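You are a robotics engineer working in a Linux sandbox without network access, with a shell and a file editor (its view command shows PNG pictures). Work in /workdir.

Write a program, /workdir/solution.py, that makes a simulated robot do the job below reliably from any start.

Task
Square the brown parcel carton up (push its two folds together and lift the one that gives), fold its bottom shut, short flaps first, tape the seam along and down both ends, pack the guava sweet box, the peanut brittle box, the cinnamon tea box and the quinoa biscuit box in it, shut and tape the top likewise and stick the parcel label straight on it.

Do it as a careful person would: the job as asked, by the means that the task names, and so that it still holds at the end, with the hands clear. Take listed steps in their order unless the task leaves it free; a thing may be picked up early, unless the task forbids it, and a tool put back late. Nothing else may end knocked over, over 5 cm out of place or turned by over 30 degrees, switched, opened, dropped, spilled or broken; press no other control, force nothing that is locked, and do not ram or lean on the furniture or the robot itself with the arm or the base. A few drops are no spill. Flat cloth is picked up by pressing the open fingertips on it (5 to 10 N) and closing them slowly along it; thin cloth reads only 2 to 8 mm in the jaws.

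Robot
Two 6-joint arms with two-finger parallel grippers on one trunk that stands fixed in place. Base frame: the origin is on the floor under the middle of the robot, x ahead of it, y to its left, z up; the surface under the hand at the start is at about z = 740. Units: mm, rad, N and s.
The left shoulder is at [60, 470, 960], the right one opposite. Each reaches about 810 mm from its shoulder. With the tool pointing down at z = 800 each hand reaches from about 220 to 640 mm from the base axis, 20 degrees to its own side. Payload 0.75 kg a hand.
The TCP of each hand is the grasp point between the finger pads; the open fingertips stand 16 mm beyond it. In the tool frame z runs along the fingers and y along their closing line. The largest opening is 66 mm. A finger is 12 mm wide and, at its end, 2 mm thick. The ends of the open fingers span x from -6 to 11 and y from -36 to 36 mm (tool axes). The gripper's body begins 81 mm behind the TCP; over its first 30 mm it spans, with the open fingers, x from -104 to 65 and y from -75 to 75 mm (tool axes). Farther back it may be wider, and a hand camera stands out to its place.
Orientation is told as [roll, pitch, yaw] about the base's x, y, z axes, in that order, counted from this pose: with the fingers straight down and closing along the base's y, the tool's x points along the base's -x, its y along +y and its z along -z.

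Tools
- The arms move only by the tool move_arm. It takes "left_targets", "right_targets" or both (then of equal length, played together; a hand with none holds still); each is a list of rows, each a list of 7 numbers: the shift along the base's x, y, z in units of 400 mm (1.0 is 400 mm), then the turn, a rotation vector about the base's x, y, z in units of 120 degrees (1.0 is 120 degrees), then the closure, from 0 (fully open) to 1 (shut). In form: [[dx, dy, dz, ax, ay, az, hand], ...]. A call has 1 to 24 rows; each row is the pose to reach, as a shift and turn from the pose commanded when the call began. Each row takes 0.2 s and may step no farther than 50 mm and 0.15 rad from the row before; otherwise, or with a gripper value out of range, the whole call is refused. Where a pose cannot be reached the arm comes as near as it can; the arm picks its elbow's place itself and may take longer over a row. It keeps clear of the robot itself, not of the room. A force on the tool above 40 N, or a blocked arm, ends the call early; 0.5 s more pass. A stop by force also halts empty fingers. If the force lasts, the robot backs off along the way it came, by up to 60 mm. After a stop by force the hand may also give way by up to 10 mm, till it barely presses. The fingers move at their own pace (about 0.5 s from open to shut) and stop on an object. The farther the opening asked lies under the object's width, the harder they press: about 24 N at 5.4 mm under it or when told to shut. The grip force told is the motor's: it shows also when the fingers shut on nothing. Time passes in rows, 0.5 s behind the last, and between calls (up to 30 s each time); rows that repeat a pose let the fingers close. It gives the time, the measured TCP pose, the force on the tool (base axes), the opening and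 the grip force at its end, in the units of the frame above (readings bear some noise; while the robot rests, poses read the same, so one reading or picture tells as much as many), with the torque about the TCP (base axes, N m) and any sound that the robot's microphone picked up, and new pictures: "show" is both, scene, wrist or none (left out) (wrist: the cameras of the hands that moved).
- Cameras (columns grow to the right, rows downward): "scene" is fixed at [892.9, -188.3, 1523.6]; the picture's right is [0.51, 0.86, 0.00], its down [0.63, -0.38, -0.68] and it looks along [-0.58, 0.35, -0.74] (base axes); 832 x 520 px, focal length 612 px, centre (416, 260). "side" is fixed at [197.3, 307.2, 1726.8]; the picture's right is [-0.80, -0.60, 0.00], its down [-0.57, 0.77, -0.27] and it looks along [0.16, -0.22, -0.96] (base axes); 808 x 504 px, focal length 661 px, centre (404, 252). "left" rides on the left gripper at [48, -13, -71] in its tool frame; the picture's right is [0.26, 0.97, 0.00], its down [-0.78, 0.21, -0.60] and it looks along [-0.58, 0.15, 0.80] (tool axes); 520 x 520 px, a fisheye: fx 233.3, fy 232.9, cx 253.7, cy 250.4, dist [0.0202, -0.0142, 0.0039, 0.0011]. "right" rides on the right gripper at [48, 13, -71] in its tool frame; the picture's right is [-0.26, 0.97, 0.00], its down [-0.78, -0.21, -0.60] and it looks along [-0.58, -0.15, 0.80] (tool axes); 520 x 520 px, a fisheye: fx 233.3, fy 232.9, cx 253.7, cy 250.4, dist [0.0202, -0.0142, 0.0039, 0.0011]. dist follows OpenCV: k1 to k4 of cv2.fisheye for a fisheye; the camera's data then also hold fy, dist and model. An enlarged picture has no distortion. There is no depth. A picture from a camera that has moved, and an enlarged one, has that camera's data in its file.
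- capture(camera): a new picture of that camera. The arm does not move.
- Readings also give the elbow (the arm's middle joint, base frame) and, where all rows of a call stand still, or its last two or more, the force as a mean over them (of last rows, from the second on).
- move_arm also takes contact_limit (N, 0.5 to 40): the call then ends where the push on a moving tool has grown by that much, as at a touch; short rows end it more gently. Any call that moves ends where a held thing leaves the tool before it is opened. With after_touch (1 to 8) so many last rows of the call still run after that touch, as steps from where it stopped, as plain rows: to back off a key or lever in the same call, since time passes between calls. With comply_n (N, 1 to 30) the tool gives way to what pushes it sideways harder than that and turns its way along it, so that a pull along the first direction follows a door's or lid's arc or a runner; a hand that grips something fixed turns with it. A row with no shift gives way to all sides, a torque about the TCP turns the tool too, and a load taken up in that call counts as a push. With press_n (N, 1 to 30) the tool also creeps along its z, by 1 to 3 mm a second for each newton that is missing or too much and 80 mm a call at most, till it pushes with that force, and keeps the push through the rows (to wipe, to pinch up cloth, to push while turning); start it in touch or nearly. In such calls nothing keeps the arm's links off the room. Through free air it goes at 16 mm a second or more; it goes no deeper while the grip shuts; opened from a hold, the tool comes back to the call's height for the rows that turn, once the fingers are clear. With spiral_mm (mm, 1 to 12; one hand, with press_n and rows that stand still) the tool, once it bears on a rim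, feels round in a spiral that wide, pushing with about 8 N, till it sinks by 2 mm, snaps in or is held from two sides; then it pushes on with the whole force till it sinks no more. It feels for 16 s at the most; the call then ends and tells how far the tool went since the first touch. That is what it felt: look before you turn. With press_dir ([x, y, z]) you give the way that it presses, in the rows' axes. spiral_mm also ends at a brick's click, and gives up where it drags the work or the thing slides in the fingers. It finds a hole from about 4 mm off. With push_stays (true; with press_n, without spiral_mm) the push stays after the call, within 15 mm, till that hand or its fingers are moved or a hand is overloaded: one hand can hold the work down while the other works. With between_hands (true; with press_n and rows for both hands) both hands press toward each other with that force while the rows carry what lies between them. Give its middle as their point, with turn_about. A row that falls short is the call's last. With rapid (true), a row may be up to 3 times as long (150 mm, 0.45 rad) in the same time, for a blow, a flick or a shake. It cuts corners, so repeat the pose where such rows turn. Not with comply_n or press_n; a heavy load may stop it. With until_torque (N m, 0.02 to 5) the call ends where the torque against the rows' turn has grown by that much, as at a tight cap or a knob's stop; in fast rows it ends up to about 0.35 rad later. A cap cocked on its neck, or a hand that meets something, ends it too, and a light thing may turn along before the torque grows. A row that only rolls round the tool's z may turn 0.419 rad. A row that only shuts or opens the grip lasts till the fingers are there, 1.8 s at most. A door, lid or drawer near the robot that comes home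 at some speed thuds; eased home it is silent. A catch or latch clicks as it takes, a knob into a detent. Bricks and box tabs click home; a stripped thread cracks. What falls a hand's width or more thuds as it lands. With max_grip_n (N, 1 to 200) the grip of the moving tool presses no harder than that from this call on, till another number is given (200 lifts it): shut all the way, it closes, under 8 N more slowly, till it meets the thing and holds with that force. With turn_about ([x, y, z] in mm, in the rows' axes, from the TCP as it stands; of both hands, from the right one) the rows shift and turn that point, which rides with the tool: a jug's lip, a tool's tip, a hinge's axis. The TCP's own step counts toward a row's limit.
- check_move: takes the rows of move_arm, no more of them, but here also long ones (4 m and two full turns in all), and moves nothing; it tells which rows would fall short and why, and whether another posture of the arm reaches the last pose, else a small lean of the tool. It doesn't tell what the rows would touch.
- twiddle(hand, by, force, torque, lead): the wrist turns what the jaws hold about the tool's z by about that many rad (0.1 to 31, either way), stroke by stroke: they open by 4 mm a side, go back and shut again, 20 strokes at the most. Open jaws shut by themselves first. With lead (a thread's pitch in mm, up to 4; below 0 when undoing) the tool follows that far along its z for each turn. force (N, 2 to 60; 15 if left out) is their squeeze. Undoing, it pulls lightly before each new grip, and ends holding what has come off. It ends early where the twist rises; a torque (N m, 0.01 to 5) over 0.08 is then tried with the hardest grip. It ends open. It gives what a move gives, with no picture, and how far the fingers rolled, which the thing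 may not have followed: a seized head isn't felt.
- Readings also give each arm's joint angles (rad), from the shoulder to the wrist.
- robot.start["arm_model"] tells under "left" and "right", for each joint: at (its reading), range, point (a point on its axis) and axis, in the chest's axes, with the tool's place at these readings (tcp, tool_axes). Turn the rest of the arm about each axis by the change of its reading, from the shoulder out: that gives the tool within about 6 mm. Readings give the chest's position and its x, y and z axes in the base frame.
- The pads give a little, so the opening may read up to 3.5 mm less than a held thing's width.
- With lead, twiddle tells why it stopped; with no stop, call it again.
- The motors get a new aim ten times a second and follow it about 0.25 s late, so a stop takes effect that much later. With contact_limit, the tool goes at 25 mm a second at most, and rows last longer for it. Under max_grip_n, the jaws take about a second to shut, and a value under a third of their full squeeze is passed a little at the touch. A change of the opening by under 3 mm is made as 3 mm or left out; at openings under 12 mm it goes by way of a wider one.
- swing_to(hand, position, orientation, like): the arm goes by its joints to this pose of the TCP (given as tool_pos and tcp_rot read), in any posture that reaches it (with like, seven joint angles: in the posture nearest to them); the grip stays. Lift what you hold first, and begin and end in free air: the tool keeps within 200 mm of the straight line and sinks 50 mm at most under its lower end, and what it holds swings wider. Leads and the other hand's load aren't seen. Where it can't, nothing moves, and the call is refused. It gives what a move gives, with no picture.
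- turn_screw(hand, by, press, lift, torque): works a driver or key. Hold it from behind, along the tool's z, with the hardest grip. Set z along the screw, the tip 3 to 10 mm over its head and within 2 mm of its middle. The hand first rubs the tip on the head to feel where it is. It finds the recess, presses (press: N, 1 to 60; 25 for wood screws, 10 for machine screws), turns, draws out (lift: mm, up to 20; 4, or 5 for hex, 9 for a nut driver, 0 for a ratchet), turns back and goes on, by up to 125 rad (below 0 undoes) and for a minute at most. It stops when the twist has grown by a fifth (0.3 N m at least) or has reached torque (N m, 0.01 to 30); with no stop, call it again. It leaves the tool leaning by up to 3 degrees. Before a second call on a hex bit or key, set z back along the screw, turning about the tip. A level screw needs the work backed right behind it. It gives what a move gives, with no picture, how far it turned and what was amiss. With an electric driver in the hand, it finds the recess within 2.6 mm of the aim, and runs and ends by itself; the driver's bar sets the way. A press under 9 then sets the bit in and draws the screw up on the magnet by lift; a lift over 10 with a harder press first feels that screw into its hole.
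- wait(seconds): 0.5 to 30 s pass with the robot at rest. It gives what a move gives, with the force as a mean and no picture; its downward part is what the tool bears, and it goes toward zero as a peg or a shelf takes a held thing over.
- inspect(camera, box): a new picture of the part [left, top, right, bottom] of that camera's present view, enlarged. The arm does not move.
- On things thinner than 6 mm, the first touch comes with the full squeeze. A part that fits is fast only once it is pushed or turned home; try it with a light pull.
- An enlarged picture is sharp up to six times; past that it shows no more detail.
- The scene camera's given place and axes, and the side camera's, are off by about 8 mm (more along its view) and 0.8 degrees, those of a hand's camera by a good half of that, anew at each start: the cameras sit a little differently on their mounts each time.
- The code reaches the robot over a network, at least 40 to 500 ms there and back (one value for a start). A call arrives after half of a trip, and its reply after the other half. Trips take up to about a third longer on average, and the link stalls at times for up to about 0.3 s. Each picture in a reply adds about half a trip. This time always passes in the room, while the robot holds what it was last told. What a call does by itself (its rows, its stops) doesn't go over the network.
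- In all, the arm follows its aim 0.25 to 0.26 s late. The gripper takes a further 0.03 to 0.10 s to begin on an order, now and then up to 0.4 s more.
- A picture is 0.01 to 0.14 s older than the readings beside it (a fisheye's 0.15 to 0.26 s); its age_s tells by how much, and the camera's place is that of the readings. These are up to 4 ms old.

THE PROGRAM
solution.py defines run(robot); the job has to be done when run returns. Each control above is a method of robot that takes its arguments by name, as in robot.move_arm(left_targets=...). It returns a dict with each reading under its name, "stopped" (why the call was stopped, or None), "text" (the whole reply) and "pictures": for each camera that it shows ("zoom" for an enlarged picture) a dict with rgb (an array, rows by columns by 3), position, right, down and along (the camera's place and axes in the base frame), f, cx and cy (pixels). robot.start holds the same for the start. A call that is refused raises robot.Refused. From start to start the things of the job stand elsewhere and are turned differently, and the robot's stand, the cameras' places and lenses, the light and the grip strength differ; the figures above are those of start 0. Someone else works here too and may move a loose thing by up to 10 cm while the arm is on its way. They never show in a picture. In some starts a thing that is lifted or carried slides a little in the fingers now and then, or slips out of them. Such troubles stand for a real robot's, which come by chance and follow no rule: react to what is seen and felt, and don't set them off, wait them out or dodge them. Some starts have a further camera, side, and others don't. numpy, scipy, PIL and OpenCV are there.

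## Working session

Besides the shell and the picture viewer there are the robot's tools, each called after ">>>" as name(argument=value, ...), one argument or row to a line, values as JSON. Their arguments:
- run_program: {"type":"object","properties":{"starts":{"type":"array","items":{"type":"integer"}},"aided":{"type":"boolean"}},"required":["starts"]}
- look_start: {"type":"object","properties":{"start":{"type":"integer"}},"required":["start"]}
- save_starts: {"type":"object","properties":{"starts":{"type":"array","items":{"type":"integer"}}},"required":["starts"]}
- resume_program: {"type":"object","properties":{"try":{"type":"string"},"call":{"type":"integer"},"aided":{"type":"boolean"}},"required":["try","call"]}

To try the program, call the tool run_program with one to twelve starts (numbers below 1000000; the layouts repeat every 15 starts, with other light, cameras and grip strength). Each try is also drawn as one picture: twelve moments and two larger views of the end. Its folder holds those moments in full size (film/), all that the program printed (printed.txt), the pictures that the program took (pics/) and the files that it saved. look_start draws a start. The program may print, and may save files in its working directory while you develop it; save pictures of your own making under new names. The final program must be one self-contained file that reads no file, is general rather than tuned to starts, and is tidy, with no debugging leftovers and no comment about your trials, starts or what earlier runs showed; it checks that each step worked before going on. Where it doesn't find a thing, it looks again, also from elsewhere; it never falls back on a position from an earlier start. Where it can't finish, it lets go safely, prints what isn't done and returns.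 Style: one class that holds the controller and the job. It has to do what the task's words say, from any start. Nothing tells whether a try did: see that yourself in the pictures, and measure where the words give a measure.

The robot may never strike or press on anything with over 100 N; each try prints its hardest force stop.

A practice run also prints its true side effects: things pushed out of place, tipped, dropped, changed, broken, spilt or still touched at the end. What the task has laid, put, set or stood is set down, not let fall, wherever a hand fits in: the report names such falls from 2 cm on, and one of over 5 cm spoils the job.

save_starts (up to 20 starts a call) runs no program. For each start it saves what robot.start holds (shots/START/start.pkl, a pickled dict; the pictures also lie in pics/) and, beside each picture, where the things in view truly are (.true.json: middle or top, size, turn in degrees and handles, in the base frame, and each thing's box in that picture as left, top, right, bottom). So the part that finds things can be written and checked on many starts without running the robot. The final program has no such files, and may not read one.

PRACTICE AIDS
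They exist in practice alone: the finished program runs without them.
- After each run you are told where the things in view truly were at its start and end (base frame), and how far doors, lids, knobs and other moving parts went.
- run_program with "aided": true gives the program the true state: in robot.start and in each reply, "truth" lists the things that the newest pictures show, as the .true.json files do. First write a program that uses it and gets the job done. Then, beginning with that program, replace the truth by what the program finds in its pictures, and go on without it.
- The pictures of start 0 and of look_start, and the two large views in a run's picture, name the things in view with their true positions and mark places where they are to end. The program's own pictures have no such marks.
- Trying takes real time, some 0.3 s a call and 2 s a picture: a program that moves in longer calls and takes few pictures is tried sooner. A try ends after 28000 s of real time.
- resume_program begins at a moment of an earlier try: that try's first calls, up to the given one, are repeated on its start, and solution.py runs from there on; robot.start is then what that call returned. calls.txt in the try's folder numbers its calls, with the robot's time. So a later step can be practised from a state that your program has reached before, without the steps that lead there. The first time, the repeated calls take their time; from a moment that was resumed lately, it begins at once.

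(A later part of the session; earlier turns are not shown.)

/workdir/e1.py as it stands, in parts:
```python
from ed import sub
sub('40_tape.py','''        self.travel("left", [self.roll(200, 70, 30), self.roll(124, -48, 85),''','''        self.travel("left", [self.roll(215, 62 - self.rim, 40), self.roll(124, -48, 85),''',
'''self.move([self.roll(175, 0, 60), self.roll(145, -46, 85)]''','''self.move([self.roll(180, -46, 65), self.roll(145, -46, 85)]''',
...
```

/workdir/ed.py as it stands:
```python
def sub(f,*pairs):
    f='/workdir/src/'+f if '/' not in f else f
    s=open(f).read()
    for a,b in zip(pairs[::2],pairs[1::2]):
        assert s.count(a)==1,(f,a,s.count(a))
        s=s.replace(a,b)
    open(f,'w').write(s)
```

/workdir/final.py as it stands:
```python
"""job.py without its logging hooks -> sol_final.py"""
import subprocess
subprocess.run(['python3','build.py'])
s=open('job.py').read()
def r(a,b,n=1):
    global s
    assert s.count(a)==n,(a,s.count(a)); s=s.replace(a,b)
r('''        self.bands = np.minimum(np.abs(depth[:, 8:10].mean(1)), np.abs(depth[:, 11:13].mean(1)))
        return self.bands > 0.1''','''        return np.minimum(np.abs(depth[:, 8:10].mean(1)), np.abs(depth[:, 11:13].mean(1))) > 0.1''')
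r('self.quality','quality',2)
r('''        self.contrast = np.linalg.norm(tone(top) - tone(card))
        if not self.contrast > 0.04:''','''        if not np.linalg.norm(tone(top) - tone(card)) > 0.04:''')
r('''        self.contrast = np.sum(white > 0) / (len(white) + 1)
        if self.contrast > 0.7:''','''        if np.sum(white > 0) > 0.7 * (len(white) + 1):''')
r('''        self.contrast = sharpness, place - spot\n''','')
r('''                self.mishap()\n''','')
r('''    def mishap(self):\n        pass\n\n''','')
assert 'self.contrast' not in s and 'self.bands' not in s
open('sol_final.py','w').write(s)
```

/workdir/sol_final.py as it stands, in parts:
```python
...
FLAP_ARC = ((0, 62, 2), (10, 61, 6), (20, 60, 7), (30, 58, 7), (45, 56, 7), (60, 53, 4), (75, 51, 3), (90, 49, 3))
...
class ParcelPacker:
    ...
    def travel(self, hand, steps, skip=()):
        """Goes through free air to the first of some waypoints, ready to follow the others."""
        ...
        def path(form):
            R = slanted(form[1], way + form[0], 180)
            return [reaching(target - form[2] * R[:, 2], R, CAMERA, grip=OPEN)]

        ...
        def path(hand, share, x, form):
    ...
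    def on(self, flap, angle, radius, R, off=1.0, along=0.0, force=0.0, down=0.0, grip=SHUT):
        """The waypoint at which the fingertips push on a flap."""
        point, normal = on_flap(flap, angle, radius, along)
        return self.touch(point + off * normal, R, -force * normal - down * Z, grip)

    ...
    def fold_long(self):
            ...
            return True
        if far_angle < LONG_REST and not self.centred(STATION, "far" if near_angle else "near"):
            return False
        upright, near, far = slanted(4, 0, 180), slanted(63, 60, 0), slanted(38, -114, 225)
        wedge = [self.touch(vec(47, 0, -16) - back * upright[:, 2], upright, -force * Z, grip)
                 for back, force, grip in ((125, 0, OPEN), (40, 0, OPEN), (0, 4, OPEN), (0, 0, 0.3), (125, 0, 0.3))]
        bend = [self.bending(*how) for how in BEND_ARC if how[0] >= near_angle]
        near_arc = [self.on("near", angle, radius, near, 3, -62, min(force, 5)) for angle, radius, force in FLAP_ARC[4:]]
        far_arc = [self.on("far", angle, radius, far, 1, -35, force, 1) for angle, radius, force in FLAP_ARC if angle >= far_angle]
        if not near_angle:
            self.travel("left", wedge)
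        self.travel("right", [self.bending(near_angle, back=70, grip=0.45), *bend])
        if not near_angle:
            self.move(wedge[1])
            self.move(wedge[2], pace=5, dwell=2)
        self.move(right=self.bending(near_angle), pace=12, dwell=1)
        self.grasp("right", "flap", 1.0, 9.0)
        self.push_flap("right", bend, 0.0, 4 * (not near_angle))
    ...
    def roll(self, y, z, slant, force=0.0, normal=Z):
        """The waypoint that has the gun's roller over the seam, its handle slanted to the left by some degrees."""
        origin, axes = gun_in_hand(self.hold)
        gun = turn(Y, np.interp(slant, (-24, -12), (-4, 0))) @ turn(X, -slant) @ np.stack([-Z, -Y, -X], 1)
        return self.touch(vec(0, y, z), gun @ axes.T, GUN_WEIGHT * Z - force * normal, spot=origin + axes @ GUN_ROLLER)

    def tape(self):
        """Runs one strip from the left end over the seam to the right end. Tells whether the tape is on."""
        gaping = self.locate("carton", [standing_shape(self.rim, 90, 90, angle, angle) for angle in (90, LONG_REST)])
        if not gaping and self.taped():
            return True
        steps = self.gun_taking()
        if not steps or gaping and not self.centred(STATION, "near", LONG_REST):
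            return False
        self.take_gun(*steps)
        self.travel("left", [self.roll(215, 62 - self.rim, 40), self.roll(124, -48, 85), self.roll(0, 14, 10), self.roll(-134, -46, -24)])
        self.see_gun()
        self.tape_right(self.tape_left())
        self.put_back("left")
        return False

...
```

```bash
cd /workdir && cat > /tmp/e.py <<'EOF'
import sys; sys.path.insert(0,'/workdir')
from ed import sub
sub('30_carton.py','''        far_arc = [self.on("far", angle, radius, far, 1, -35, force, 1) for angle, radius, force in FLAP_ARC if angle >= far_angle]''',
'''        far_arc = [self.on("far", angle, radius, far, 1, -35, force, 1)
                   for angle, radius, force in FLAP_ARC if angle >= far_angle]''')
sub('40_tape.py','''        self.travel("left", [self.roll(215, 62 - self.rim, 40), self.roll(124, -48, 85), self.roll(0, 14, 10), self.roll(-134, -46, -24)])''',
'''        self.travel("left", [self.roll(215, 62 - self.rim, 40), self.roll(124, -48, 85), self.roll(0, 14, 10),
                             self.roll(-134, -46, -24)])''')
open('/workdir/src/00_head.py','a').write('\n')
EOF
python3 /tmp/e.py && python3 final.py && cp sol_final.py solution.py && python3 -m py_compile solution.py && awk 'length>130' solution.py | wc -l; sed -n 309,317p solution.py; python3 -m pyflakes solution.py 2>&1 | head; cp solution.py sol_096.py; rm -rf src_096; cp -r src src_096
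```

```text
0
# The part of the roll that the plate doesn't hide when the gun lies upside down.
GUN_BULGE = np.maximum(GUN_HUB + 1.4 * (GUN_RED[-1:] - GUN_HUB), 32 * Y)
BULK = {"gun": [GUN_HANDLE, block((64, -26, 0), (180, 82, 58)), block((170, -45, 0), (243, 20, 58))],
        "label": [label_shape(LABEL_HEIGHT), block((-37, -59, 0), (89, 59, LABEL_HEIGHT + 2))]}


class ParcelPacker:
    def __init__(self, robot):
        self.robot = robot
python3.13: No module named pyflakes
```

>>> run_program(
  starts=[79,80,81,82,83,84,85,86,87,88,89,90],
  aided=false,
)

```text
start 79: the program ran to its end; ended at 2141 s after 771 calls; force stops 0; side effects: none; picture: runs/096_start79/film.png
truly, at the start (base frame, mm): brown parcel carton middle [486.0, 323.0, 742.0], turned -109.0 degrees; guava sweet box middle [361.0, -20.0, 768.0], turned -84.0 degrees; brown parcel carton inside top [444.0, 338.0, 818.0], turned -109.0 degrees; peanut brittle box middle [372.0, -132.0, 766.0], turned -84.0 degrees; cinnamon tea box middle [446.0, -12.0, 769.0], turned -84.0 degrees; quinoa biscuit box middle [457.0, -123.0, 767.0], turned -84.0 degrees; parcel label middle [576.0, 3.0, 815.0], turned -82.0 degrees; brown parcel carton front bottom flap middle [402.0, 352.0, 742.0], turned to 0.0 degrees (shut 90.0, open 0.0); brown parcel carton back bottom flap middle [353.0, 211.0, 751.0], turned to 0.0 degrees (shut 90.0, open 0.0); brown parcel carton left bottom flap middle [417.0, 384.0, 748.0], turned to 0.0 degrees (shut 90.0, open 0.0); brown parcel carton back wall middle [437.0, 182.0, 751.0], turned to 178.0 degrees (shut 90.0, open 0.0); brown parcel carton left wall middle [497.0, 356.0, 748.0], turned to 2.0 degrees (shut 90.0, open 0.0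); brown parcel carton front top flap middle [570.0, 294.0, 742.0], turned to 0.0 degrees (shut 90.0, open 0.0); brown parcel carton back top flap middle [521.0, 153.0, 751.0], turned to 0.0 degrees (shut 90.0, open 0.0); brown parcel carton left top flap middle [578.0, 329.0, 748.0], turned to 0.0 degrees (shut 90.0, open 0.0); brown parcel carton right top flap middle [506.0, 121.0, 744.0], turned to -0.0 degrees (shut 90.0, open 0.0)
truly, at the end (base frame, mm): brown parcel carton middle [486.0, 241.0, 792.0], turned -105.0 degrees; guava sweet box middle [470.0, 300.0, 766.0], turned 74.0 degrees; brown parcel carton inside top [412.0, 260.0, 748.0], turned -105.0 degrees; peanut brittle box middle [438.0, 196.0, 765.0], turned -99.0 degrees; cinnamon tea box middle [389.0, 328.0, 767.0], turned 75.0 degrees; quinoa biscuit box middle [357.0, 215.0, 765.0], turned -107.0 degrees; parcel label middle [382.0, 265.0, 845.0], turned -14.0 degrees; brown parcel carton back top flap middle [373.0, 263.0, 843.0], turned to 90.3 degrees (shut 90.0, open 0.0); brown parcel carton left top flap middle [431.0, 328.0, 839.0], turned to 90.0 degrees (shut 90.0, open 0.0); brown parcel carton front top flap middle [449.0, 250.0, 843.0], turned to 90.1 degrees (shut 90.0, open 0.0); brown parcel carton back wall middle [336.0, 273.0, 792.0], turned to 92.5 degrees (shut 90.0, open 0.0); brown parcel carton left wall middle [439.0, 365.0, 792.0], turned to 87.5 degrees (shut 90.0, open 0.0); brown parcel carton right top flap middle [391.0, 186.0, 839.0], turned to 90.0 degrees (shut 90.0, open 0.0); brown parcel carton left bottom flap middle [431.0, 328.0, 745.0], turned to 89.7 degrees (shut 90.0, open 0.0); brown parcel carton back bottom flap middle [373.0, 263.0, 742.0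], turned to 90.0 degrees (shut 90.0, open 0.0); brown parcel carton right wall middle [382.0, 149.0, 792.0], turned to 87.5 degrees (shut 90.0, open 0.0)
truly, parts that move: brown parcel carton front bottom flap turns from 90 (shut) to 0 (open) degrees: 0 at the start, 0 to 90.3 on the way, 90 at the end; brown parcel carton back bottom flap turns from 90 (shut) to 0 (open) degrees: 0 at the start, -3.1 to 90.3 on the way, 90 at the end; brown parcel carton left bottom flap turns from 90 (shut) to 0 (open) degrees: 0 at the start, 0 to 143.5 on the way, 89.7 at the end; brown parcel carton back wall turns from 90 (shut) to 0 (open) degrees: 178 at the start, 45 to 178 on the way, 92.5 at the end; brown parcel carton left wall turns from 90 (shut) to 0 (open) degrees: 2 at the start, 2 to 135 on the way, 87.5 at the end; brown parcel carton front top flap turns from 90 (shut) to 0 (open) degrees: 0 at the start, -2.6 to 90.3 on the way, 90.1 at the end; brown parcel carton back top flap turns from 90 (shut) to 0 (open) degrees: 0 at the start, -1.5 to 90.3 on the way, 90.3 at the end; brown parcel carton left top flap turns from 90 (shut) to 0 (open) degrees: 0 at the start, -0.5 to 132.5 on the way, 90 at the end

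start 80: the program ran to its end; ended at 1614 s after 719 calls; force stops 0; side effects: none; picture: runs/096_start80/film.png
truly, at the start (base frame, mm): brown parcel carton middle [430.0, 385.0, 742.0], turned -73.0 degrees; guava sweet box middle [405.0, -127.0, 768.0], turned 81.0 degrees; brown parcel carton inside top [388.0, 371.0, 818.0], turned -73.0 degrees; peanut brittle box middle [423.0, -16.0, 766.0], turned 81.0 degrees; cinnamon tea box middle [320.0, -113.0, 769.0], turned 81.0 degrees; quinoa biscuit box middle [338.0, -3.0, 767.0], turned 81.0 degrees; parcel label middle [544.0, 32.0, 815.0], turned -77.0 degrees; goods board middle [371.0, -65.0, 744.0], turned 81.0 degrees; brown parcel carton left wall middle [420.0, 418.0, 748.0], turned to 2.0 degrees (shut 90.0, open 0.0); brown parcel carton left bottom flap middle [339.0, 393.0, 748.0], turned to 0.0 degrees (shut 90.0, open 0.0); brown parcel carton front bottom flap middle [345.0, 358.0, 742.0], turned to 0.0 degrees (shut 90.0, open 0.0); brown parcel carton left top flap middle [501.0, 443.0, 748.0], turned to 0.0 degrees (shut 90.0, open 0.0); brown parcel carton back bottom flap middle [390.0, 215.0, 751.0], turned to 0.0 degrees (shut 90.0, open 0.0); brown parcel carton front top flap middle [515.0, 411.0, 742.0], turned to 0.0 degrees (shut 90.0, open 0.0); red tape gun middle [442.0, 661.0, 769.0], turned 5.0 degrees; label feeder middle [569.0, 38.0, 777.0], turned -77.0 degrees
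truly, at the end (base frame, mm): brown parcel carton middle [485.0, 242.0, 792.0], turned -104.0 degrees; guava sweet box middle [464.0, 309.0, 766.0], turned 73.0 degrees; brown parcel carton inside top [410.0, 261.0, 748.0], turned -104.0 degrees; peanut brittle box middle [436.0, 191.0, 765.0], turned -103.0 degrees; cinnamon tea box middle [385.0, 328.0, 767.0], turned 77.0 degrees; quinoa biscuit box middle [353.0, 211.0, 765.0], turned 74.0 degrees; parcel label middle [384.0, 266.0, 845.0], turned -14.0 degrees; brown parcel carton back top flap middle [372.0, 267.0, 843.0], turned to 90.3 degrees (shut 90.0, open 0.0); brown parcel carton left top flap middle [428.0, 330.0, 839.0], turned to 90.0 degrees (shut 90.0, open 0.0); brown parcel carton front top flap middle [448.0, 252.0, 843.0], turned to 90.2 degrees (shut 90.0, open 0.0); brown parcel carton back wall middle [335.0, 276.0, 792.0], turned to 91.4 degrees (shut 90.0, open 0.0); brown parcel carton left wall middle [436.0, 368.0, 792.0], turned to 88.6 degrees (shut 90.0, open 0.0); brown parcel carton right top flap middle [391.0, 188.0, 839.0], turned to 90.0 degrees (shut 90.0, open 0.0); brown parcel carton left bottom flap middle [428.0, 330.0, 745.0], turned to 89.7 degrees (shut 90.0, open 0.0); brown parcel carton back bottom flap middle [372.0, 267.0, 742.0], turned to 90.0 degrees (shut 90.0, open 0.0); brown parcel carton right wall middle [383.0, 151.0, 792.0], turned to 88.6 degrees (shut 90.0, open 0.0)
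truly, parts that move: brown parcel carton left wall turns from 90 (shut) to 0 (open) degrees: 2 at the start, 2 to 135 on the way, 88.6 at the end; brown parcel carton left bottom flap turns from 90 (shut) to 0 (open) degrees: 0 at the start, 0 to 140.8 on the way, 89.7 at the end; brown parcel carton front bottom flap turns from 90 (shut) to 0 (open) degrees: 0 at the start, 0 to 90.3 on the way, 90 at the end; brown parcel carton left top flap turns from 90 (shut) to 0 (open) degrees: 0 at the start, -0.8 to 132.3 on the way, 90 at the end; brown parcel carton back bottom flap turns from 90 (shut) to 0 (open) degrees: 0 at the start, -3.5 to 90.3 on the way, 90 at the end; brown parcel carton front top flap turns from 90 (shut) to 0 (open) degrees: 0 at the start, -3.5 to 90.3 on the way, 90.2 at the end; brown parcel carton back wall turns from 90 (shut) to 0 (open) degrees: 178 at the start, 45 to 178 on the way, 91.4 at the end; brown parcel carton back top flap turns from 90 (shut) to 0 (open) degrees: 0 at the start, -0.5 to 90.3 on the way, 90.3 at the end

start 81: the program ran to its end; ended at 1414 s after 543 calls; force stops 0; side effects: none; picture: runs/096_start81/film.png
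truly, at the start (base frame, mm): brown parcel carton middle [367.0, 319.0, 742.0], turned -59.0 degrees; guava sweet box middle [309.0, -248.0, 768.0], turned 11.0 degrees; brown parcel carton inside top [329.0, 296.0, 818.0], turned -59.0 degrees; peanut brittle box middle [419.0, -226.0, 766.0], turned 11.0 degrees; cinnamon tea box middle [293.0, -163.0, 769.0], turned 11.0 degrees; quinoa biscuit box middle [403.0, -142.0, 767.0], turned 11.0 degrees; parcel label middle [529.0, -77.0, 815.0], turned -90.0 degrees; brown parcel carton left top flap middle [421.0, 393.0, 748.0], turned to 0.0 degrees (shut 90.0, open 0.0); brown parcel carton front top flap middle [443.0, 365.0, 742.0], turned to 0.0 degrees (shut 90.0, open 0.0); brown parcel carton left wall middle [349.0, 349.0, 748.0], turned to 2.0 degrees (shut 90.0, open 0.0); brown parcel carton back top flap middle [521.0, 237.0, 751.0], turned to 0.0 degrees (shut 90.0, open 0.0); brown parcel carton back bottom flap middle [369.0, 145.0, 751.0], turned to 0.0 degrees (shut 90.0, open 0.0); goods board middle [356.0, -195.0, 744.0], turned 11.0 degrees; brown parcel carton back wall middle [445.0, 191.0, 751.0], turned to 178.0 degrees (shut 90.0, open 0.0); red tape gun middle [465.0, 584.0, 769.0], turned 3.0 degrees; brown parcel carton left bottom flap middle [276.0, 305.0, 748.0], turned to 0.0 degrees (shut 90.0, open 0.0)
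truly, at the end (base frame, mm): brown parcel carton middle [502.0, 313.0, 792.0], turned -102.0 degrees; guava sweet box middle [479.0, 376.0, 766.0], turned 76.0 degrees; brown parcel carton inside top [427.0, 329.0, 748.0], turned -102.0 degrees; peanut brittle box middle [385.0, 91.0, 757.0], turned 70.0 degrees; cinnamon tea box middle [386.0, 95.0, 795.0], turned 70.0 degrees; quinoa biscuit box middle [403.0, -142.0, 767.0], turned 11.0 degrees; parcel label middle [529.0, -77.0, 815.0], turned -90.0 degrees; brown parcel carton back top flap middle [350.0, 340.0, 881.0], turned to -0.5 degrees (shut 90.0, open 0.0); brown parcel carton left top flap middle [450.0, 435.0, 877.0], turned to 0.0 degrees (shut 90.0, open 0.0); brown parcel carton right top flap middle [403.0, 217.0, 877.0], turned to -0.0 degrees (shut 90.0, open 0.0); brown parcel carton front top flap middle [502.0, 313.0, 881.0], turned to -0.1 degrees (shut 90.0, open 0.0); brown parcel carton back wall middle [351.0, 340.0, 792.0], turned to 92.4 degrees (shut 90.0, open 0.0); brown parcel carton left wall middle [450.0, 435.0, 792.0], turned to 87.6 degrees (shut 90.0, open 0.0); brown parcel carton right wall middle [402.0, 217.0, 792.0], turned to 87.6 degrees (shut 90.0, open 0.0); brown parcel carton back bottom flap middle [388.0, 331.0, 742.0], turned to 90.2 degrees (shut 90.0, open 0.0); brown parcel carton left bottom flap middle [444.0, 398.0, 746.0], turned to 89.9 degrees (shut 90.0, open 0.0)
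truly, parts that move: brown parcel carton left top flap turns from 90 (shut) to 0 (open) degrees: 0 at the start, 0 to 0 on the way, 0 at the end; brown parcel carton front top flap turns from 90 (shut) to 0 (open) degrees: 0 at the start, -4 to 1 on the way, -0.1 at the end; brown parcel carton left wall turns from 90 (shut) to 0 (open) degrees: 2 at the start, 2 to 135 on the way, 87.6 at the end; brown parcel carton back top flap turns from 90 (shut) to 0 (open) degrees: 0 at the start, -0.5 to 3.8 on the way, -0.5 at the end; brown parcel carton back bottom flap turns from 90 (shut) to 0 (open) degrees: 0 at the start, -3.1 to 90.3 on the way, 90.2 at the end; brown parcel carton back wall turns from 90 (shut) to 0 (open) degrees: 178 at the start, 45 to 178 on the way, 92.4 at the end; brown parcel carton left bottom flap turns from 90 (shut) to 0 (open) degrees: 0 at the start, 0 to 141.3 on the way, 89.9 at the end; brown parcel carton front bottom flap turns from 90 (shut) to 0 (open) degrees: 0 at the start, -0.6 to 90.3 on the way, 90.2 at the end
Could not pack the cinnamon tea box, since the cinnamon tea box cannot be found.
Not done: pack the cinnamon tea box; pack the quinoa biscuit box; fold the top's short flaps; crease the top's left flap; crease the top's right flap; fold the top's long flaps; tape the top; put the tape gun back; take the label; lay it on the top; stick it on straight

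start 82: the program ran to its end; ended at 1779 s after 733 calls; force stops 0; side effects: none; picture: runs/096_start82/film.png
truly, at the start (base frame, mm): brown parcel carton middle [376.0, 266.0, 742.0], turned -52.0 degrees; guava sweet box middle [370.0, -262.0, 768.0], turned 72.0 degrees; brown parcel carton inside top [340.0, 238.0, 818.0], turned -52.0 degrees; peanut brittle box middle [404.0, -156.0, 766.0], turned 72.0 degrees; cinnamon tea box middle [288.0, -236.0, 769.0], turned 72.0 degrees; quinoa biscuit box middle [322.0, -130.0, 767.0], turned 72.0 degrees; parcel label middle [526.0, -71.0, 815.0], turned -81.0 degrees; goods board middle [346.0, -196.0, 744.0], turned 72.0 degrees; brown parcel carton front bottom flap middle [306.0, 211.0, 742.0], turned to 0.0 degrees (shut 90.0, open 0.0); brown parcel carton left bottom flap middle [287.0, 241.0, 748.0], turned to 0.0 degrees (shut 90.0, open 0.0); brown parcel carton back bottom flap middle [399.0, 93.0, 751.0], turned to 0.0 degrees (shut 90.0, open 0.0); brown parcel carton left wall middle [354.0, 293.0, 748.0], turned to 2.0 degrees (shut 90.0, open 0.0); brown parcel carton back wall middle [468.0, 148.0, 751.0], turned to 178.0 degrees (shut 90.0, open 0.0); label feeder middle [552.0, -67.0, 777.0], turned -81.0 degrees; brown parcel carton front top flap middle [445.0, 321.0, 742.0], turned to 0.0 degrees (shut 90.0, open 0.0); brown parcel carton left top flap middle [420.0, 346.0, 748.0], turned to 0.0 degrees (shut 90.0, open 0.0)
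truly, at the end (base frame, mm): brown parcel carton middle [490.0, 244.0, 792.0], turned -101.0 degrees; guava sweet box middle [469.0, 309.0, 766.0], turned 74.0 degrees; brown parcel carton inside top [414.0, 259.0, 748.0], turned -101.0 degrees; peanut brittle box middle [443.0, 201.0, 765.0], turned -99.0 degrees; cinnamon tea box middle [387.0, 326.0, 767.0], turned 79.0 degrees; quinoa biscuit box middle [363.0, 216.0, 765.0], turned -103.0 degrees; parcel label middle [388.0, 267.0, 845.0], turned -13.0 degrees; brown parcel carton left top flap middle [429.0, 331.0, 839.0], turned to 90.0 degrees (shut 90.0, open 0.0); brown parcel carton back top flap middle [376.0, 267.0, 843.0], turned to 90.3 degrees (shut 90.0, open 0.0); brown parcel carton front top flap middle [452.0, 252.0, 843.0], turned to 90.2 degrees (shut 90.0, open 0.0); brown parcel carton back wall middle [339.0, 274.0, 792.0], turned to 90.2 degrees (shut 90.0, open 0.0); brown parcel carton left wall middle [436.0, 369.0, 792.0], turned to 89.8 degrees (shut 90.0, open 0.0); brown parcel carton right top flap middle [400.0, 187.0, 839.0], turned to 90.0 degrees (shut 90.0, open 0.0); brown parcel carton left bottom flap middle [429.0, 331.0, 745.0], turned to 89.7 degrees (shut 90.0, open 0.0); brown parcel carton back bottom flap middle [376.0, 267.0, 742.0], turned to 90.0 degrees (shut 90.0, open 0.0); brown parcel carton right wall middle [392.0, 149.0, 792.0], turned to 89.8 degrees (shut 90.0, open 0.0)
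truly, parts that move: brown parcel carton front bottom flap turns from 90 (shut) to 0 (open) degrees: 0 at the start, 0 to 90.3 on the way, 90 at the end; brown parcel carton left bottom flap turns from 90 (shut) to 0 (open) degrees: 0 at the start, 0 to 140.7 on the way, 89.7 at the end; brown parcel carton back bottom flap turns from 90 (shut) to 0 (open) degrees: 0 at the start, -4 to 90.3 on the way, 90 at the end; brown parcel carton left wall turns from 90 (shut) to 0 (open) degrees: 2 at the start, 2 to 135 on the way, 89.8 at the end; brown parcel carton back wall turns from 90 (shut) to 0 (open) degrees: 178 at the start, 45 to 178 on the way, 90.2 at the end; brown parcel carton front top flap turns from 90 (shut) to 0 (open) degrees: 0 at the start, -3.6 to 90.3 on the way, 90.2 at the end; brown parcel carton left top flap turns from 90 (shut) to 0 (open) degrees: 0 at the start, -0.4 to 132.5 on the way, 90 at the end; brown parcel carton back top flap turns from 90 (shut) to 0 (open) degrees: 0 at the start, -1.5 to 90.3 on the way, 90.3 at the end

start 83: the program ran to its end; ended at 1772 s after 778 calls; force stops 0; side effects: none; picture: runs/096_start83/film.png
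truly, at the start (base frame, mm): brown parcel carton middle [523.0, 269.0, 742.0], turned -120.0 degrees; guava sweet box middle [429.0, -81.0, 768.0], turned -111.0 degrees; brown parcel carton inside top [484.0, 291.0, 818.0], turned -120.0 degrees; peanut brittle box middle [389.0, -186.0, 766.0], turned -111.0 degrees; cinnamon tea box middle [509.0, -112.0, 769.0], turned -111.0 degrees; quinoa biscuit box middle [469.0, -217.0, 767.0], turned -111.0 degrees; parcel label middle [646.0, -82.0, 815.0], turned -88.0 degrees; goods board middle [449.0, -149.0, 744.0], turned -111.0 degrees; brown parcel carton right wall middle [431.0, 108.0, 744.0], turned to 2.0 degrees (shut 90.0, open 0.0); brown parcel carton front bottom flap middle [446.0, 313.0, 742.0], turned to 0.0 degrees (shut 90.0, open 0.0); brown parcel carton left bottom flap middle [466.0, 342.0, 748.0], turned to 0.0 degrees (shut 90.0, open 0.0); brown parcel carton back bottom flap middle [371.0, 183.0, 751.0], turned to 0.0 degrees (shut 90.0, open 0.0); brown parcel carton right bottom flap middle [357.0, 151.0, 744.0], turned to -0.0 degrees (shut 90.0, open 0.0); brown parcel carton back wall middle [448.0, 139.0, 751.0], turned to 178.0 degrees (shut 90.0, open 0.0); brown parcel carton back top flap middle [526.0, 95.0, 751.0], turned to 0.0 degrees (shut 90.0, open 0.0); brown parcel carton left wall middle [540.0, 299.0, 748.0], turned to 2.0 degrees (shut 90.0, open 0.0)
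truly, at the end (base frame, mm): brown parcel carton middle [488.0, 241.0, 792.0], turned -102.0 degrees; guava sweet box middle [468.0, 305.0, 766.0], turned -105.0 degrees; brown parcel carton inside top [413.0, 257.0, 748.0], turned -102.0 degrees; peanut brittle box middle [441.0, 194.0, 765.0], turned -99.0 degrees; cinnamon tea box middle [388.0, 326.0, 767.0], turned -101.0 degrees; quinoa biscuit box middle [360.0, 212.0, 765.0], turned 76.0 degrees; parcel label middle [386.0, 264.0, 845.0], turned -11.0 degrees; brown parcel carton left top flap middle [429.0, 329.0, 839.0], turned to 90.0 degrees (shut 90.0, open 0.0); brown parcel carton back top flap middle [376.0, 265.0, 843.0], turned to 90.3 degrees (shut 90.0, open 0.0); brown parcel carton front top flap middle [451.0, 249.0, 843.0], turned to 90.2 degrees (shut 90.0, open 0.0); brown parcel carton back wall middle [338.0, 273.0, 792.0], turned to 90.1 degrees (shut 90.0, open 0.0); brown parcel carton left wall middle [437.0, 366.0, 792.0], turned to 89.9 degrees (shut 90.0, open 0.0); brown parcel carton right top flap middle [398.0, 185.0, 839.0], turned to 90.0 degrees (shut 90.0, open 0.0); brown parcel carton left bottom flap middle [429.0, 329.0, 745.0], turned to 89.7 degrees (shut 90.0, open 0.0); brown parcel carton back bottom flap middle [376.0, 265.0, 742.0], turned to 90.0 degrees (shut 90.0, open 0.0); brown parcel carton right wall middle [390.0, 148.0, 792.0], turned to 89.9 degrees (shut 90.0, open 0.0)
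truly, parts that move: brown parcel carton right wall turns from 90 (shut) to 0 (open) degrees: 2 at the start, 2 to 135 on the way, 89.9 at the end; brown parcel carton front bottom flap turns from 90 (shut) to 0 (open) degrees: 0 at the start, -0.2 to 90.3 on the way, 90 at the end; brown parcel carton left bottom flap turns from 90 (shut) to 0 (open) degrees: 0 at the start, 0 to 141.9 on the way, 89.7 at the end; brown parcel carton back bottom flap turns from 90 (shut) to 0 (open) degrees: 0 at the start, -5.8 to 90.3 on the way, 90 at the end; brown parcel carton right bottom flap turns from 90 (shut) to 0 (open) degrees: -0 at the start, -0 to 141.9 on the way, 89.7 at the end; brown parcel carton back wall turns from 90 (shut) to 0 (open) degrees: 178 at the start, 45 to 178 on the way, 90.1 at the end; brown parcel carton back top flap turns from 90 (shut) to 0 (open) degrees: 0 at the start, -1.1 to 90.3 on the way, 90.3 at the end; brown parcel carton left wall turns from 90 (shut) to 0 (open) degrees: 2 at the start, 2 to 135 on the way, 89.9 at the end

start 84: the program ran to its end; ended at 2074 s after 816 calls; force stops 0; side effects: none; picture: runs/096_start84/film.png
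truly, at the start (base frame, mm): brown parcel carton middle [466.0, 259.0, 742.0], turned -86.0 degrees; guava sweet box middle [451.0, -200.0, 768.0], turned 86.0 degrees; brown parcel carton inside top [421.0, 256.0, 818.0], turned -86.0 degrees; peanut brittle box middle [459.0, -88.0, 766.0], turned 86.0 degrees; cinnamon tea box middle [365.0, -193.0, 769.0], turned 86.0 degrees; quinoa biscuit box middle [373.0, -81.0, 767.0], turned 86.0 degrees; parcel label middle [584.0, -68.0, 815.0], turned -90.0 degrees; goods board middle [412.0, -140.0, 744.0], turned 86.0 degrees; brown parcel carton front bottom flap middle [377.0, 253.0, 742.0], turned to 0.0 degrees (shut 90.0, open 0.0); brown parcel carton back bottom flap middle [387.0, 104.0, 751.0], turned to 0.0 degrees (shut 90.0, open 0.0); brown parcel carton left bottom flap middle [379.0, 288.0, 748.0], turned to 0.0 degrees (shut 90.0, open 0.0); brown parcel carton back wall middle [476.0, 110.0, 751.0], turned to 178.0 degrees (shut 90.0, open 0.0); brown parcel carton left wall middle [463.0, 294.0, 748.0], turned to 2.0 degrees (shut 90.0, open 0.0); brown parcel carton left top flap middle [548.0, 300.0, 748.0], turned to 0.0 degrees (shut 90.0, open 0.0); brown parcel carton front top flap middle [554.0, 265.0, 742.0], turned to 0.0 degrees (shut 90.0, open 0.0); brown parcel carton back top flap middle [565.0, 116.0, 751.0], turned to 0.0 degrees (shut 90.0, open 0.0)
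truly, at the end (base frame, mm): brown parcel carton middle [488.0, 238.0, 792.0], turned -102.0 degrees; guava sweet box middle [465.0, 302.0, 766.0], turned 77.0 degrees; peanut brittle box middle [439.0, 190.0, 765.0], turned -101.0 degrees; cinnamon tea box middle [387.0, 322.0, 767.0], turned 82.0 degrees; quinoa biscuit box middle [360.0, 208.0, 765.0], turned 75.0 degrees; parcel label middle [385.0, 261.0, 845.0], turned -14.0 degrees; brown parcel carton left top flap middle [429.0, 325.0, 839.0], turned to 90.0 degrees (shut 90.0, open 0.0); brown parcel carton back top flap middle [374.0, 261.0, 843.0], turned to 90.3 degrees (shut 90.0, open 0.0); brown parcel carton back wall middle [337.0, 269.0, 792.0], turned to 91.1 degrees (shut 90.0, open 0.0); brown parcel carton front top flap middle [450.0, 246.0, 843.0], turned to 90.2 degrees (shut 90.0, open 0.0); brown parcel carton left wall middle [436.0, 363.0, 792.0], turned to 88.9 degrees (shut 90.0, open 0.0); brown parcel carton right top flap middle [396.0, 182.0, 839.0], turned to 90.0 degrees (shut 90.0, open 0.0); brown parcel carton left bottom flap middle [429.0, 325.0, 745.0], turned to 89.7 degrees (shut 90.0, open 0.0); brown parcel carton back bottom flap middle [374.0, 261.0, 742.0], turned to 90.0 degrees (shut 90.0, open 0.0); brown parcel carton right wall middle [388.0, 144.0, 792.0], turned to 88.9 degrees (shut 90.0, open 0.0); brown parcel carton front bottom flap middle [450.0, 246.0, 742.0], turned to 90.0 degrees (shut 90.0, open 0.0)
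truly, parts that move: brown parcel carton front bottom flap turns from 90 (shut) to 0 (open) degrees: 0 at the start, -0.4 to 90.3 on the way, 90 at the end; brown parcel carton back bottom flap turns from 90 (shut) to 0 (open) degrees: 0 at the start, -5.2 to 90.3 on the way, 90 at the end; brown parcel carton left bottom flap turns from 90 (shut) to 0 (open) degrees: 0 at the start, -0.2 to 143.9 on the way, 89.7 at the end; brown parcel carton back wall turns from 90 (shut) to 0 (open) degrees: 178 at the start, 45 to 178 on the way, 91.1 at the end; brown parcel carton left wall turns from 90 (shut) to 0 (open) degrees: 2 at the start, 2 to 135 on the way, 88.9 at the end; brown parcel carton left top flap turns from 90 (shut) to 0 (open) degrees: 0 at the start, -0.4 to 132.6 on the way, 90 at the end; brown parcel carton front top flap turns from 90 (shut) to 0 (open) degrees: 0 at the start, -3.2 to 90.3 on the way, 90.2 at the end; brown parcel carton back top flap turns from 90 (shut) to 0 (open) degrees: 0 at the start, -1.4 to 90.3 on the way, 90.3 at the end

start 85: the program ran to its end; ended at 1689 s after 693 calls; force stops 0; side effects: none; picture: runs/096_start85/film.png
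truly, at the start (base frame, mm): brown parcel carton middle [543.0, 303.0, 742.0], turned -96.0 degrees; guava sweet box middle [415.0, -50.0, 768.0], turned -85.0 degrees; brown parcel carton inside top [499.0, 308.0, 818.0], turned -96.0 degrees; peanut brittle box middle [425.0, -162.0, 766.0], turned -85.0 degrees; cinnamon tea box middle [501.0, -43.0, 769.0], turned -85.0 degrees; quinoa biscuit box middle [510.0, -154.0, 767.0], turned -85.0 degrees; parcel label middle [624.0, -91.0, 815.0], turned -74.0 degrees; brown parcel carton front bottom flap middle [455.0, 313.0, 742.0], turned to 0.0 degrees (shut 90.0, open 0.0); brown parcel carton left bottom flap middle [462.0, 347.0, 748.0], turned to 0.0 degrees (shut 90.0, open 0.0); brown parcel carton back bottom flap middle [439.0, 163.0, 751.0], turned to 0.0 degrees (shut 90.0, open 0.0); brown parcel carton left wall middle [547.0, 338.0, 748.0], turned to 2.0 degrees (shut 90.0, open 0.0); brown parcel carton back wall middle [528.0, 154.0, 751.0], turned to 178.0 degrees (shut 90.0, open 0.0); brown parcel carton left top flap middle [631.0, 330.0, 748.0], turned to 0.0 degrees (shut 90.0, open 0.0); brown parcel carton front top flap middle [631.0, 294.0, 742.0], turned to 0.0 degrees (shut 90.0, open 0.0); brown parcel carton back top flap middle [616.0, 145.0, 751.0], turned to 0.0 degrees (shut 90.0, open 0.0); brown parcel carton right top flap middle [609.0, 111.0, 744.0], turned to -0.0 degrees (shut 90.0, open 0.0)
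truly, at the end (base frame, mm): brown parcel carton middle [486.0, 239.0, 792.0], turned -103.0 degrees; guava sweet box middle [468.0, 306.0, 766.0], turned 77.0 degrees; brown parcel carton inside top [411.0, 256.0, 748.0], turned -103.0 degrees; peanut brittle box middle [438.0, 189.0, 765.0], turned -98.0 degrees; cinnamon tea box middle [384.0, 323.0, 767.0], turned -100.0 degrees; quinoa biscuit box middle [357.0, 208.0, 765.0], turned 75.0 degrees; parcel label middle [380.0, 264.0, 845.0], turned -12.0 degrees; brown parcel carton left top flap middle [428.0, 325.0, 839.0], turned to 90.0 degrees (shut 90.0, open 0.0); brown parcel carton back top flap middle [373.0, 260.0, 843.0], turned to 90.3 degrees (shut 90.0, open 0.0); brown parcel carton front top flap middle [449.0, 248.0, 843.0], turned to 90.2 degrees (shut 90.0, open 0.0); brown parcel carton back wall middle [335.0, 268.0, 792.0], turned to 91.8 degrees (shut 90.0, open 0.0); brown parcel carton left wall middle [435.0, 363.0, 792.0], turned to 88.2 degrees (shut 90.0, open 0.0); brown parcel carton right top flap middle [394.0, 182.0, 839.0], turned to 90.0 degrees (shut 90.0, open 0.0); brown parcel carton left bottom flap middle [428.0, 325.0, 745.0], turned to 89.7 degrees (shut 90.0, open 0.0); brown parcel carton back bottom flap middle [373.0, 260.0, 742.0], turned to 90.0 degrees (shut 90.0, open 0.0); brown parcel carton right wall middle [386.0, 145.0, 792.0], turned to 88.2 degrees (shut 90.0, open 0.0)
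truly, parts that move: brown parcel carton front bottom flap turns from 90 (shut) to 0 (open) degrees: 0 at the start, -0.4 to 90.3 on the way, 90 at the end; brown parcel carton left bottom flap turns from 90 (shut) to 0 (open) degrees: 0 at the start, 0 to 142.2 on the way, 89.7 at the end; brown parcel carton back bottom flap turns from 90 (shut) to 0 (open) degrees: 0 at the start, -5.1 to 90.3 on the way, 90 at the end; brown parcel carton left wall turns from 90 (shut) to 0 (open) degrees: 2 at the start, 2 to 135 on the way, 88.2 at the end; brown parcel carton back wall turns from 90 (shut) to 0 (open) degrees: 178 at the start, 45 to 178 on the way, 91.8 at the end; brown parcel carton left top flap turns from 90 (shut) to 0 (open) degrees: 0 at the start, -0.7 to 132.4 on the way, 90 at the end; brown parcel carton front top flap turns from 90 (shut) to 0 (open) degrees: 0 at the start, -4.6 to 90.3 on the way, 90.2 at the end; brown parcel carton back top flap turns from 90 (shut) to 0 (open) degrees: 0 at the start, -1.2 to 90.3 on the way, 90.3 at the end

start 86: the program ran to its end; ended at 1847 s after 756 calls; force stops 0; side effects: none; picture: runs/096_start86/film.png
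truly, at the start (base frame, mm): brown parcel carton middle [372.0, 294.0, 742.0], turned -88.0 degrees; guava sweet box middle [328.0, -54.0, 768.0], turned -89.0 degrees; brown parcel carton inside top [328.0, 292.0, 818.0], turned -88.0 degrees; peanut brittle box middle [331.0, -166.0, 766.0], turned -89.0 degrees; cinnamon tea box middle [414.0, -52.0, 769.0], turned -89.0 degrees; quinoa biscuit box middle [417.0, -164.0, 767.0], turned -89.0 degrees; parcel label middle [533.0, -31.0, 815.0], turned -110.0 degrees; goods board middle [373.0, -109.0, 744.0], turned -89.0 degrees; brown parcel carton left wall middle [371.0, 329.0, 748.0], turned to 2.0 degrees (shut 90.0, open 0.0); brown parcel carton left top flap middle [456.0, 332.0, 748.0], turned to 0.0 degrees (shut 90.0, open 0.0); brown parcel carton front top flap middle [461.0, 297.0, 742.0], turned to 0.0 degrees (shut 90.0, open 0.0); brown parcel carton left bottom flap middle [286.0, 326.0, 748.0], turned to 0.0 degrees (shut 90.0, open 0.0); brown parcel carton front bottom flap middle [283.0, 291.0, 742.0], turned to 0.0 degrees (shut 90.0, open 0.0); brown parcel carton back wall middle [378.0, 144.0, 751.0], turned to 178.0 degrees (shut 90.0, open 0.0); brown parcel carton back top flap middle [466.0, 147.0, 751.0], turned to 0.0 degrees (shut 90.0, open 0.0); brown parcel carton back bottom flap middle [289.0, 141.0, 751.0], turned to 0.0 degrees (shut 90.0, open 0.0)
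truly, at the end (base frame, mm): brown parcel carton middle [486.0, 240.0, 792.0], turned -102.0 degrees; guava sweet box middle [466.0, 306.0, 766.0], turned 76.0 degrees; brown parcel carton inside top [411.0, 257.0, 748.0], turned -102.0 degrees; peanut brittle box middle [438.0, 196.0, 765.0], turned -98.0 degrees; cinnamon tea box middle [384.0, 325.0, 767.0], turned -100.0 degrees; quinoa biscuit box middle [358.0, 211.0, 765.0], turned -106.0 degrees; parcel label middle [384.0, 264.0, 845.0], turned -12.0 degrees; brown parcel carton left top flap middle [427.0, 328.0, 839.0], turned to 90.0 degrees (shut 90.0, open 0.0); brown parcel carton back top flap middle [373.0, 263.0, 843.0], turned to 90.3 degrees (shut 90.0, open 0.0); brown parcel carton front top flap middle [449.0, 249.0, 843.0], turned to 90.2 degrees (shut 90.0, open 0.0); brown parcel carton back wall middle [336.0, 272.0, 792.0], turned to 90.9 degrees (shut 90.0, open 0.0); brown parcel carton left wall middle [435.0, 365.0, 792.0], turned to 89.1 degrees (shut 90.0, open 0.0); brown parcel carton right top flap middle [395.0, 184.0, 839.0], turned to 90.0 degrees (shut 90.0, open 0.0); brown parcel carton left bottom flap middle [427.0, 328.0, 745.0], turned to 89.7 degrees (shut 90.0, open 0.0); brown parcel carton back bottom flap middle [373.0, 263.0, 742.0], turned to 90.0 degrees (shut 90.0, open 0.0); brown parcel carton right wall middle [387.0, 147.0, 792.0], turned to 89.1 degrees (shut 90.0, open 0.0)
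truly, parts that move: brown parcel carton left wall turns from 90 (shut) to 0 (open) degrees: 2 at the start, 2 to 135 on the way, 89.1 at the end; brown parcel carton left top flap turns from 90 (shut) to 0 (open) degrees: 0 at the start, -0.9 to 132.5 on the way, 90 at the end; brown parcel carton front top flap turns from 90 (shut) to 0 (open) degrees: 0 at the start, -3.1 to 90.3 on the way, 90.2 at the end; brown parcel carton left bottom flap turns from 90 (shut) to 0 (open) degrees: 0 at the start, 0 to 141.9 on the way, 89.7 at the end; brown parcel carton front bottom flap turns from 90 (shut) to 0 (open) degrees: 0 at the start, 0 to 90.3 on the way, 90 at the end; brown parcel carton back wall turns from 90 (shut) to 0 (open) degrees: 178 at the start, 45 to 178 on the way, 90.9 at the end; brown parcel carton back top flap turns from 90 (shut) to 0 (open) degrees: 0 at the start, -1.5 to 90.3 on the way, 90.3 at the end; brown parcel carton back bottom flap turns from 90 (shut) to 0 (open) degrees: 0 at the start, -3.4 to 90.3 on the way, 90 at the end

start 87: the program ran to its end; ended at 1750 s after 727 calls; force stops 0; side effects: none; picture: runs/096_start87/film.png
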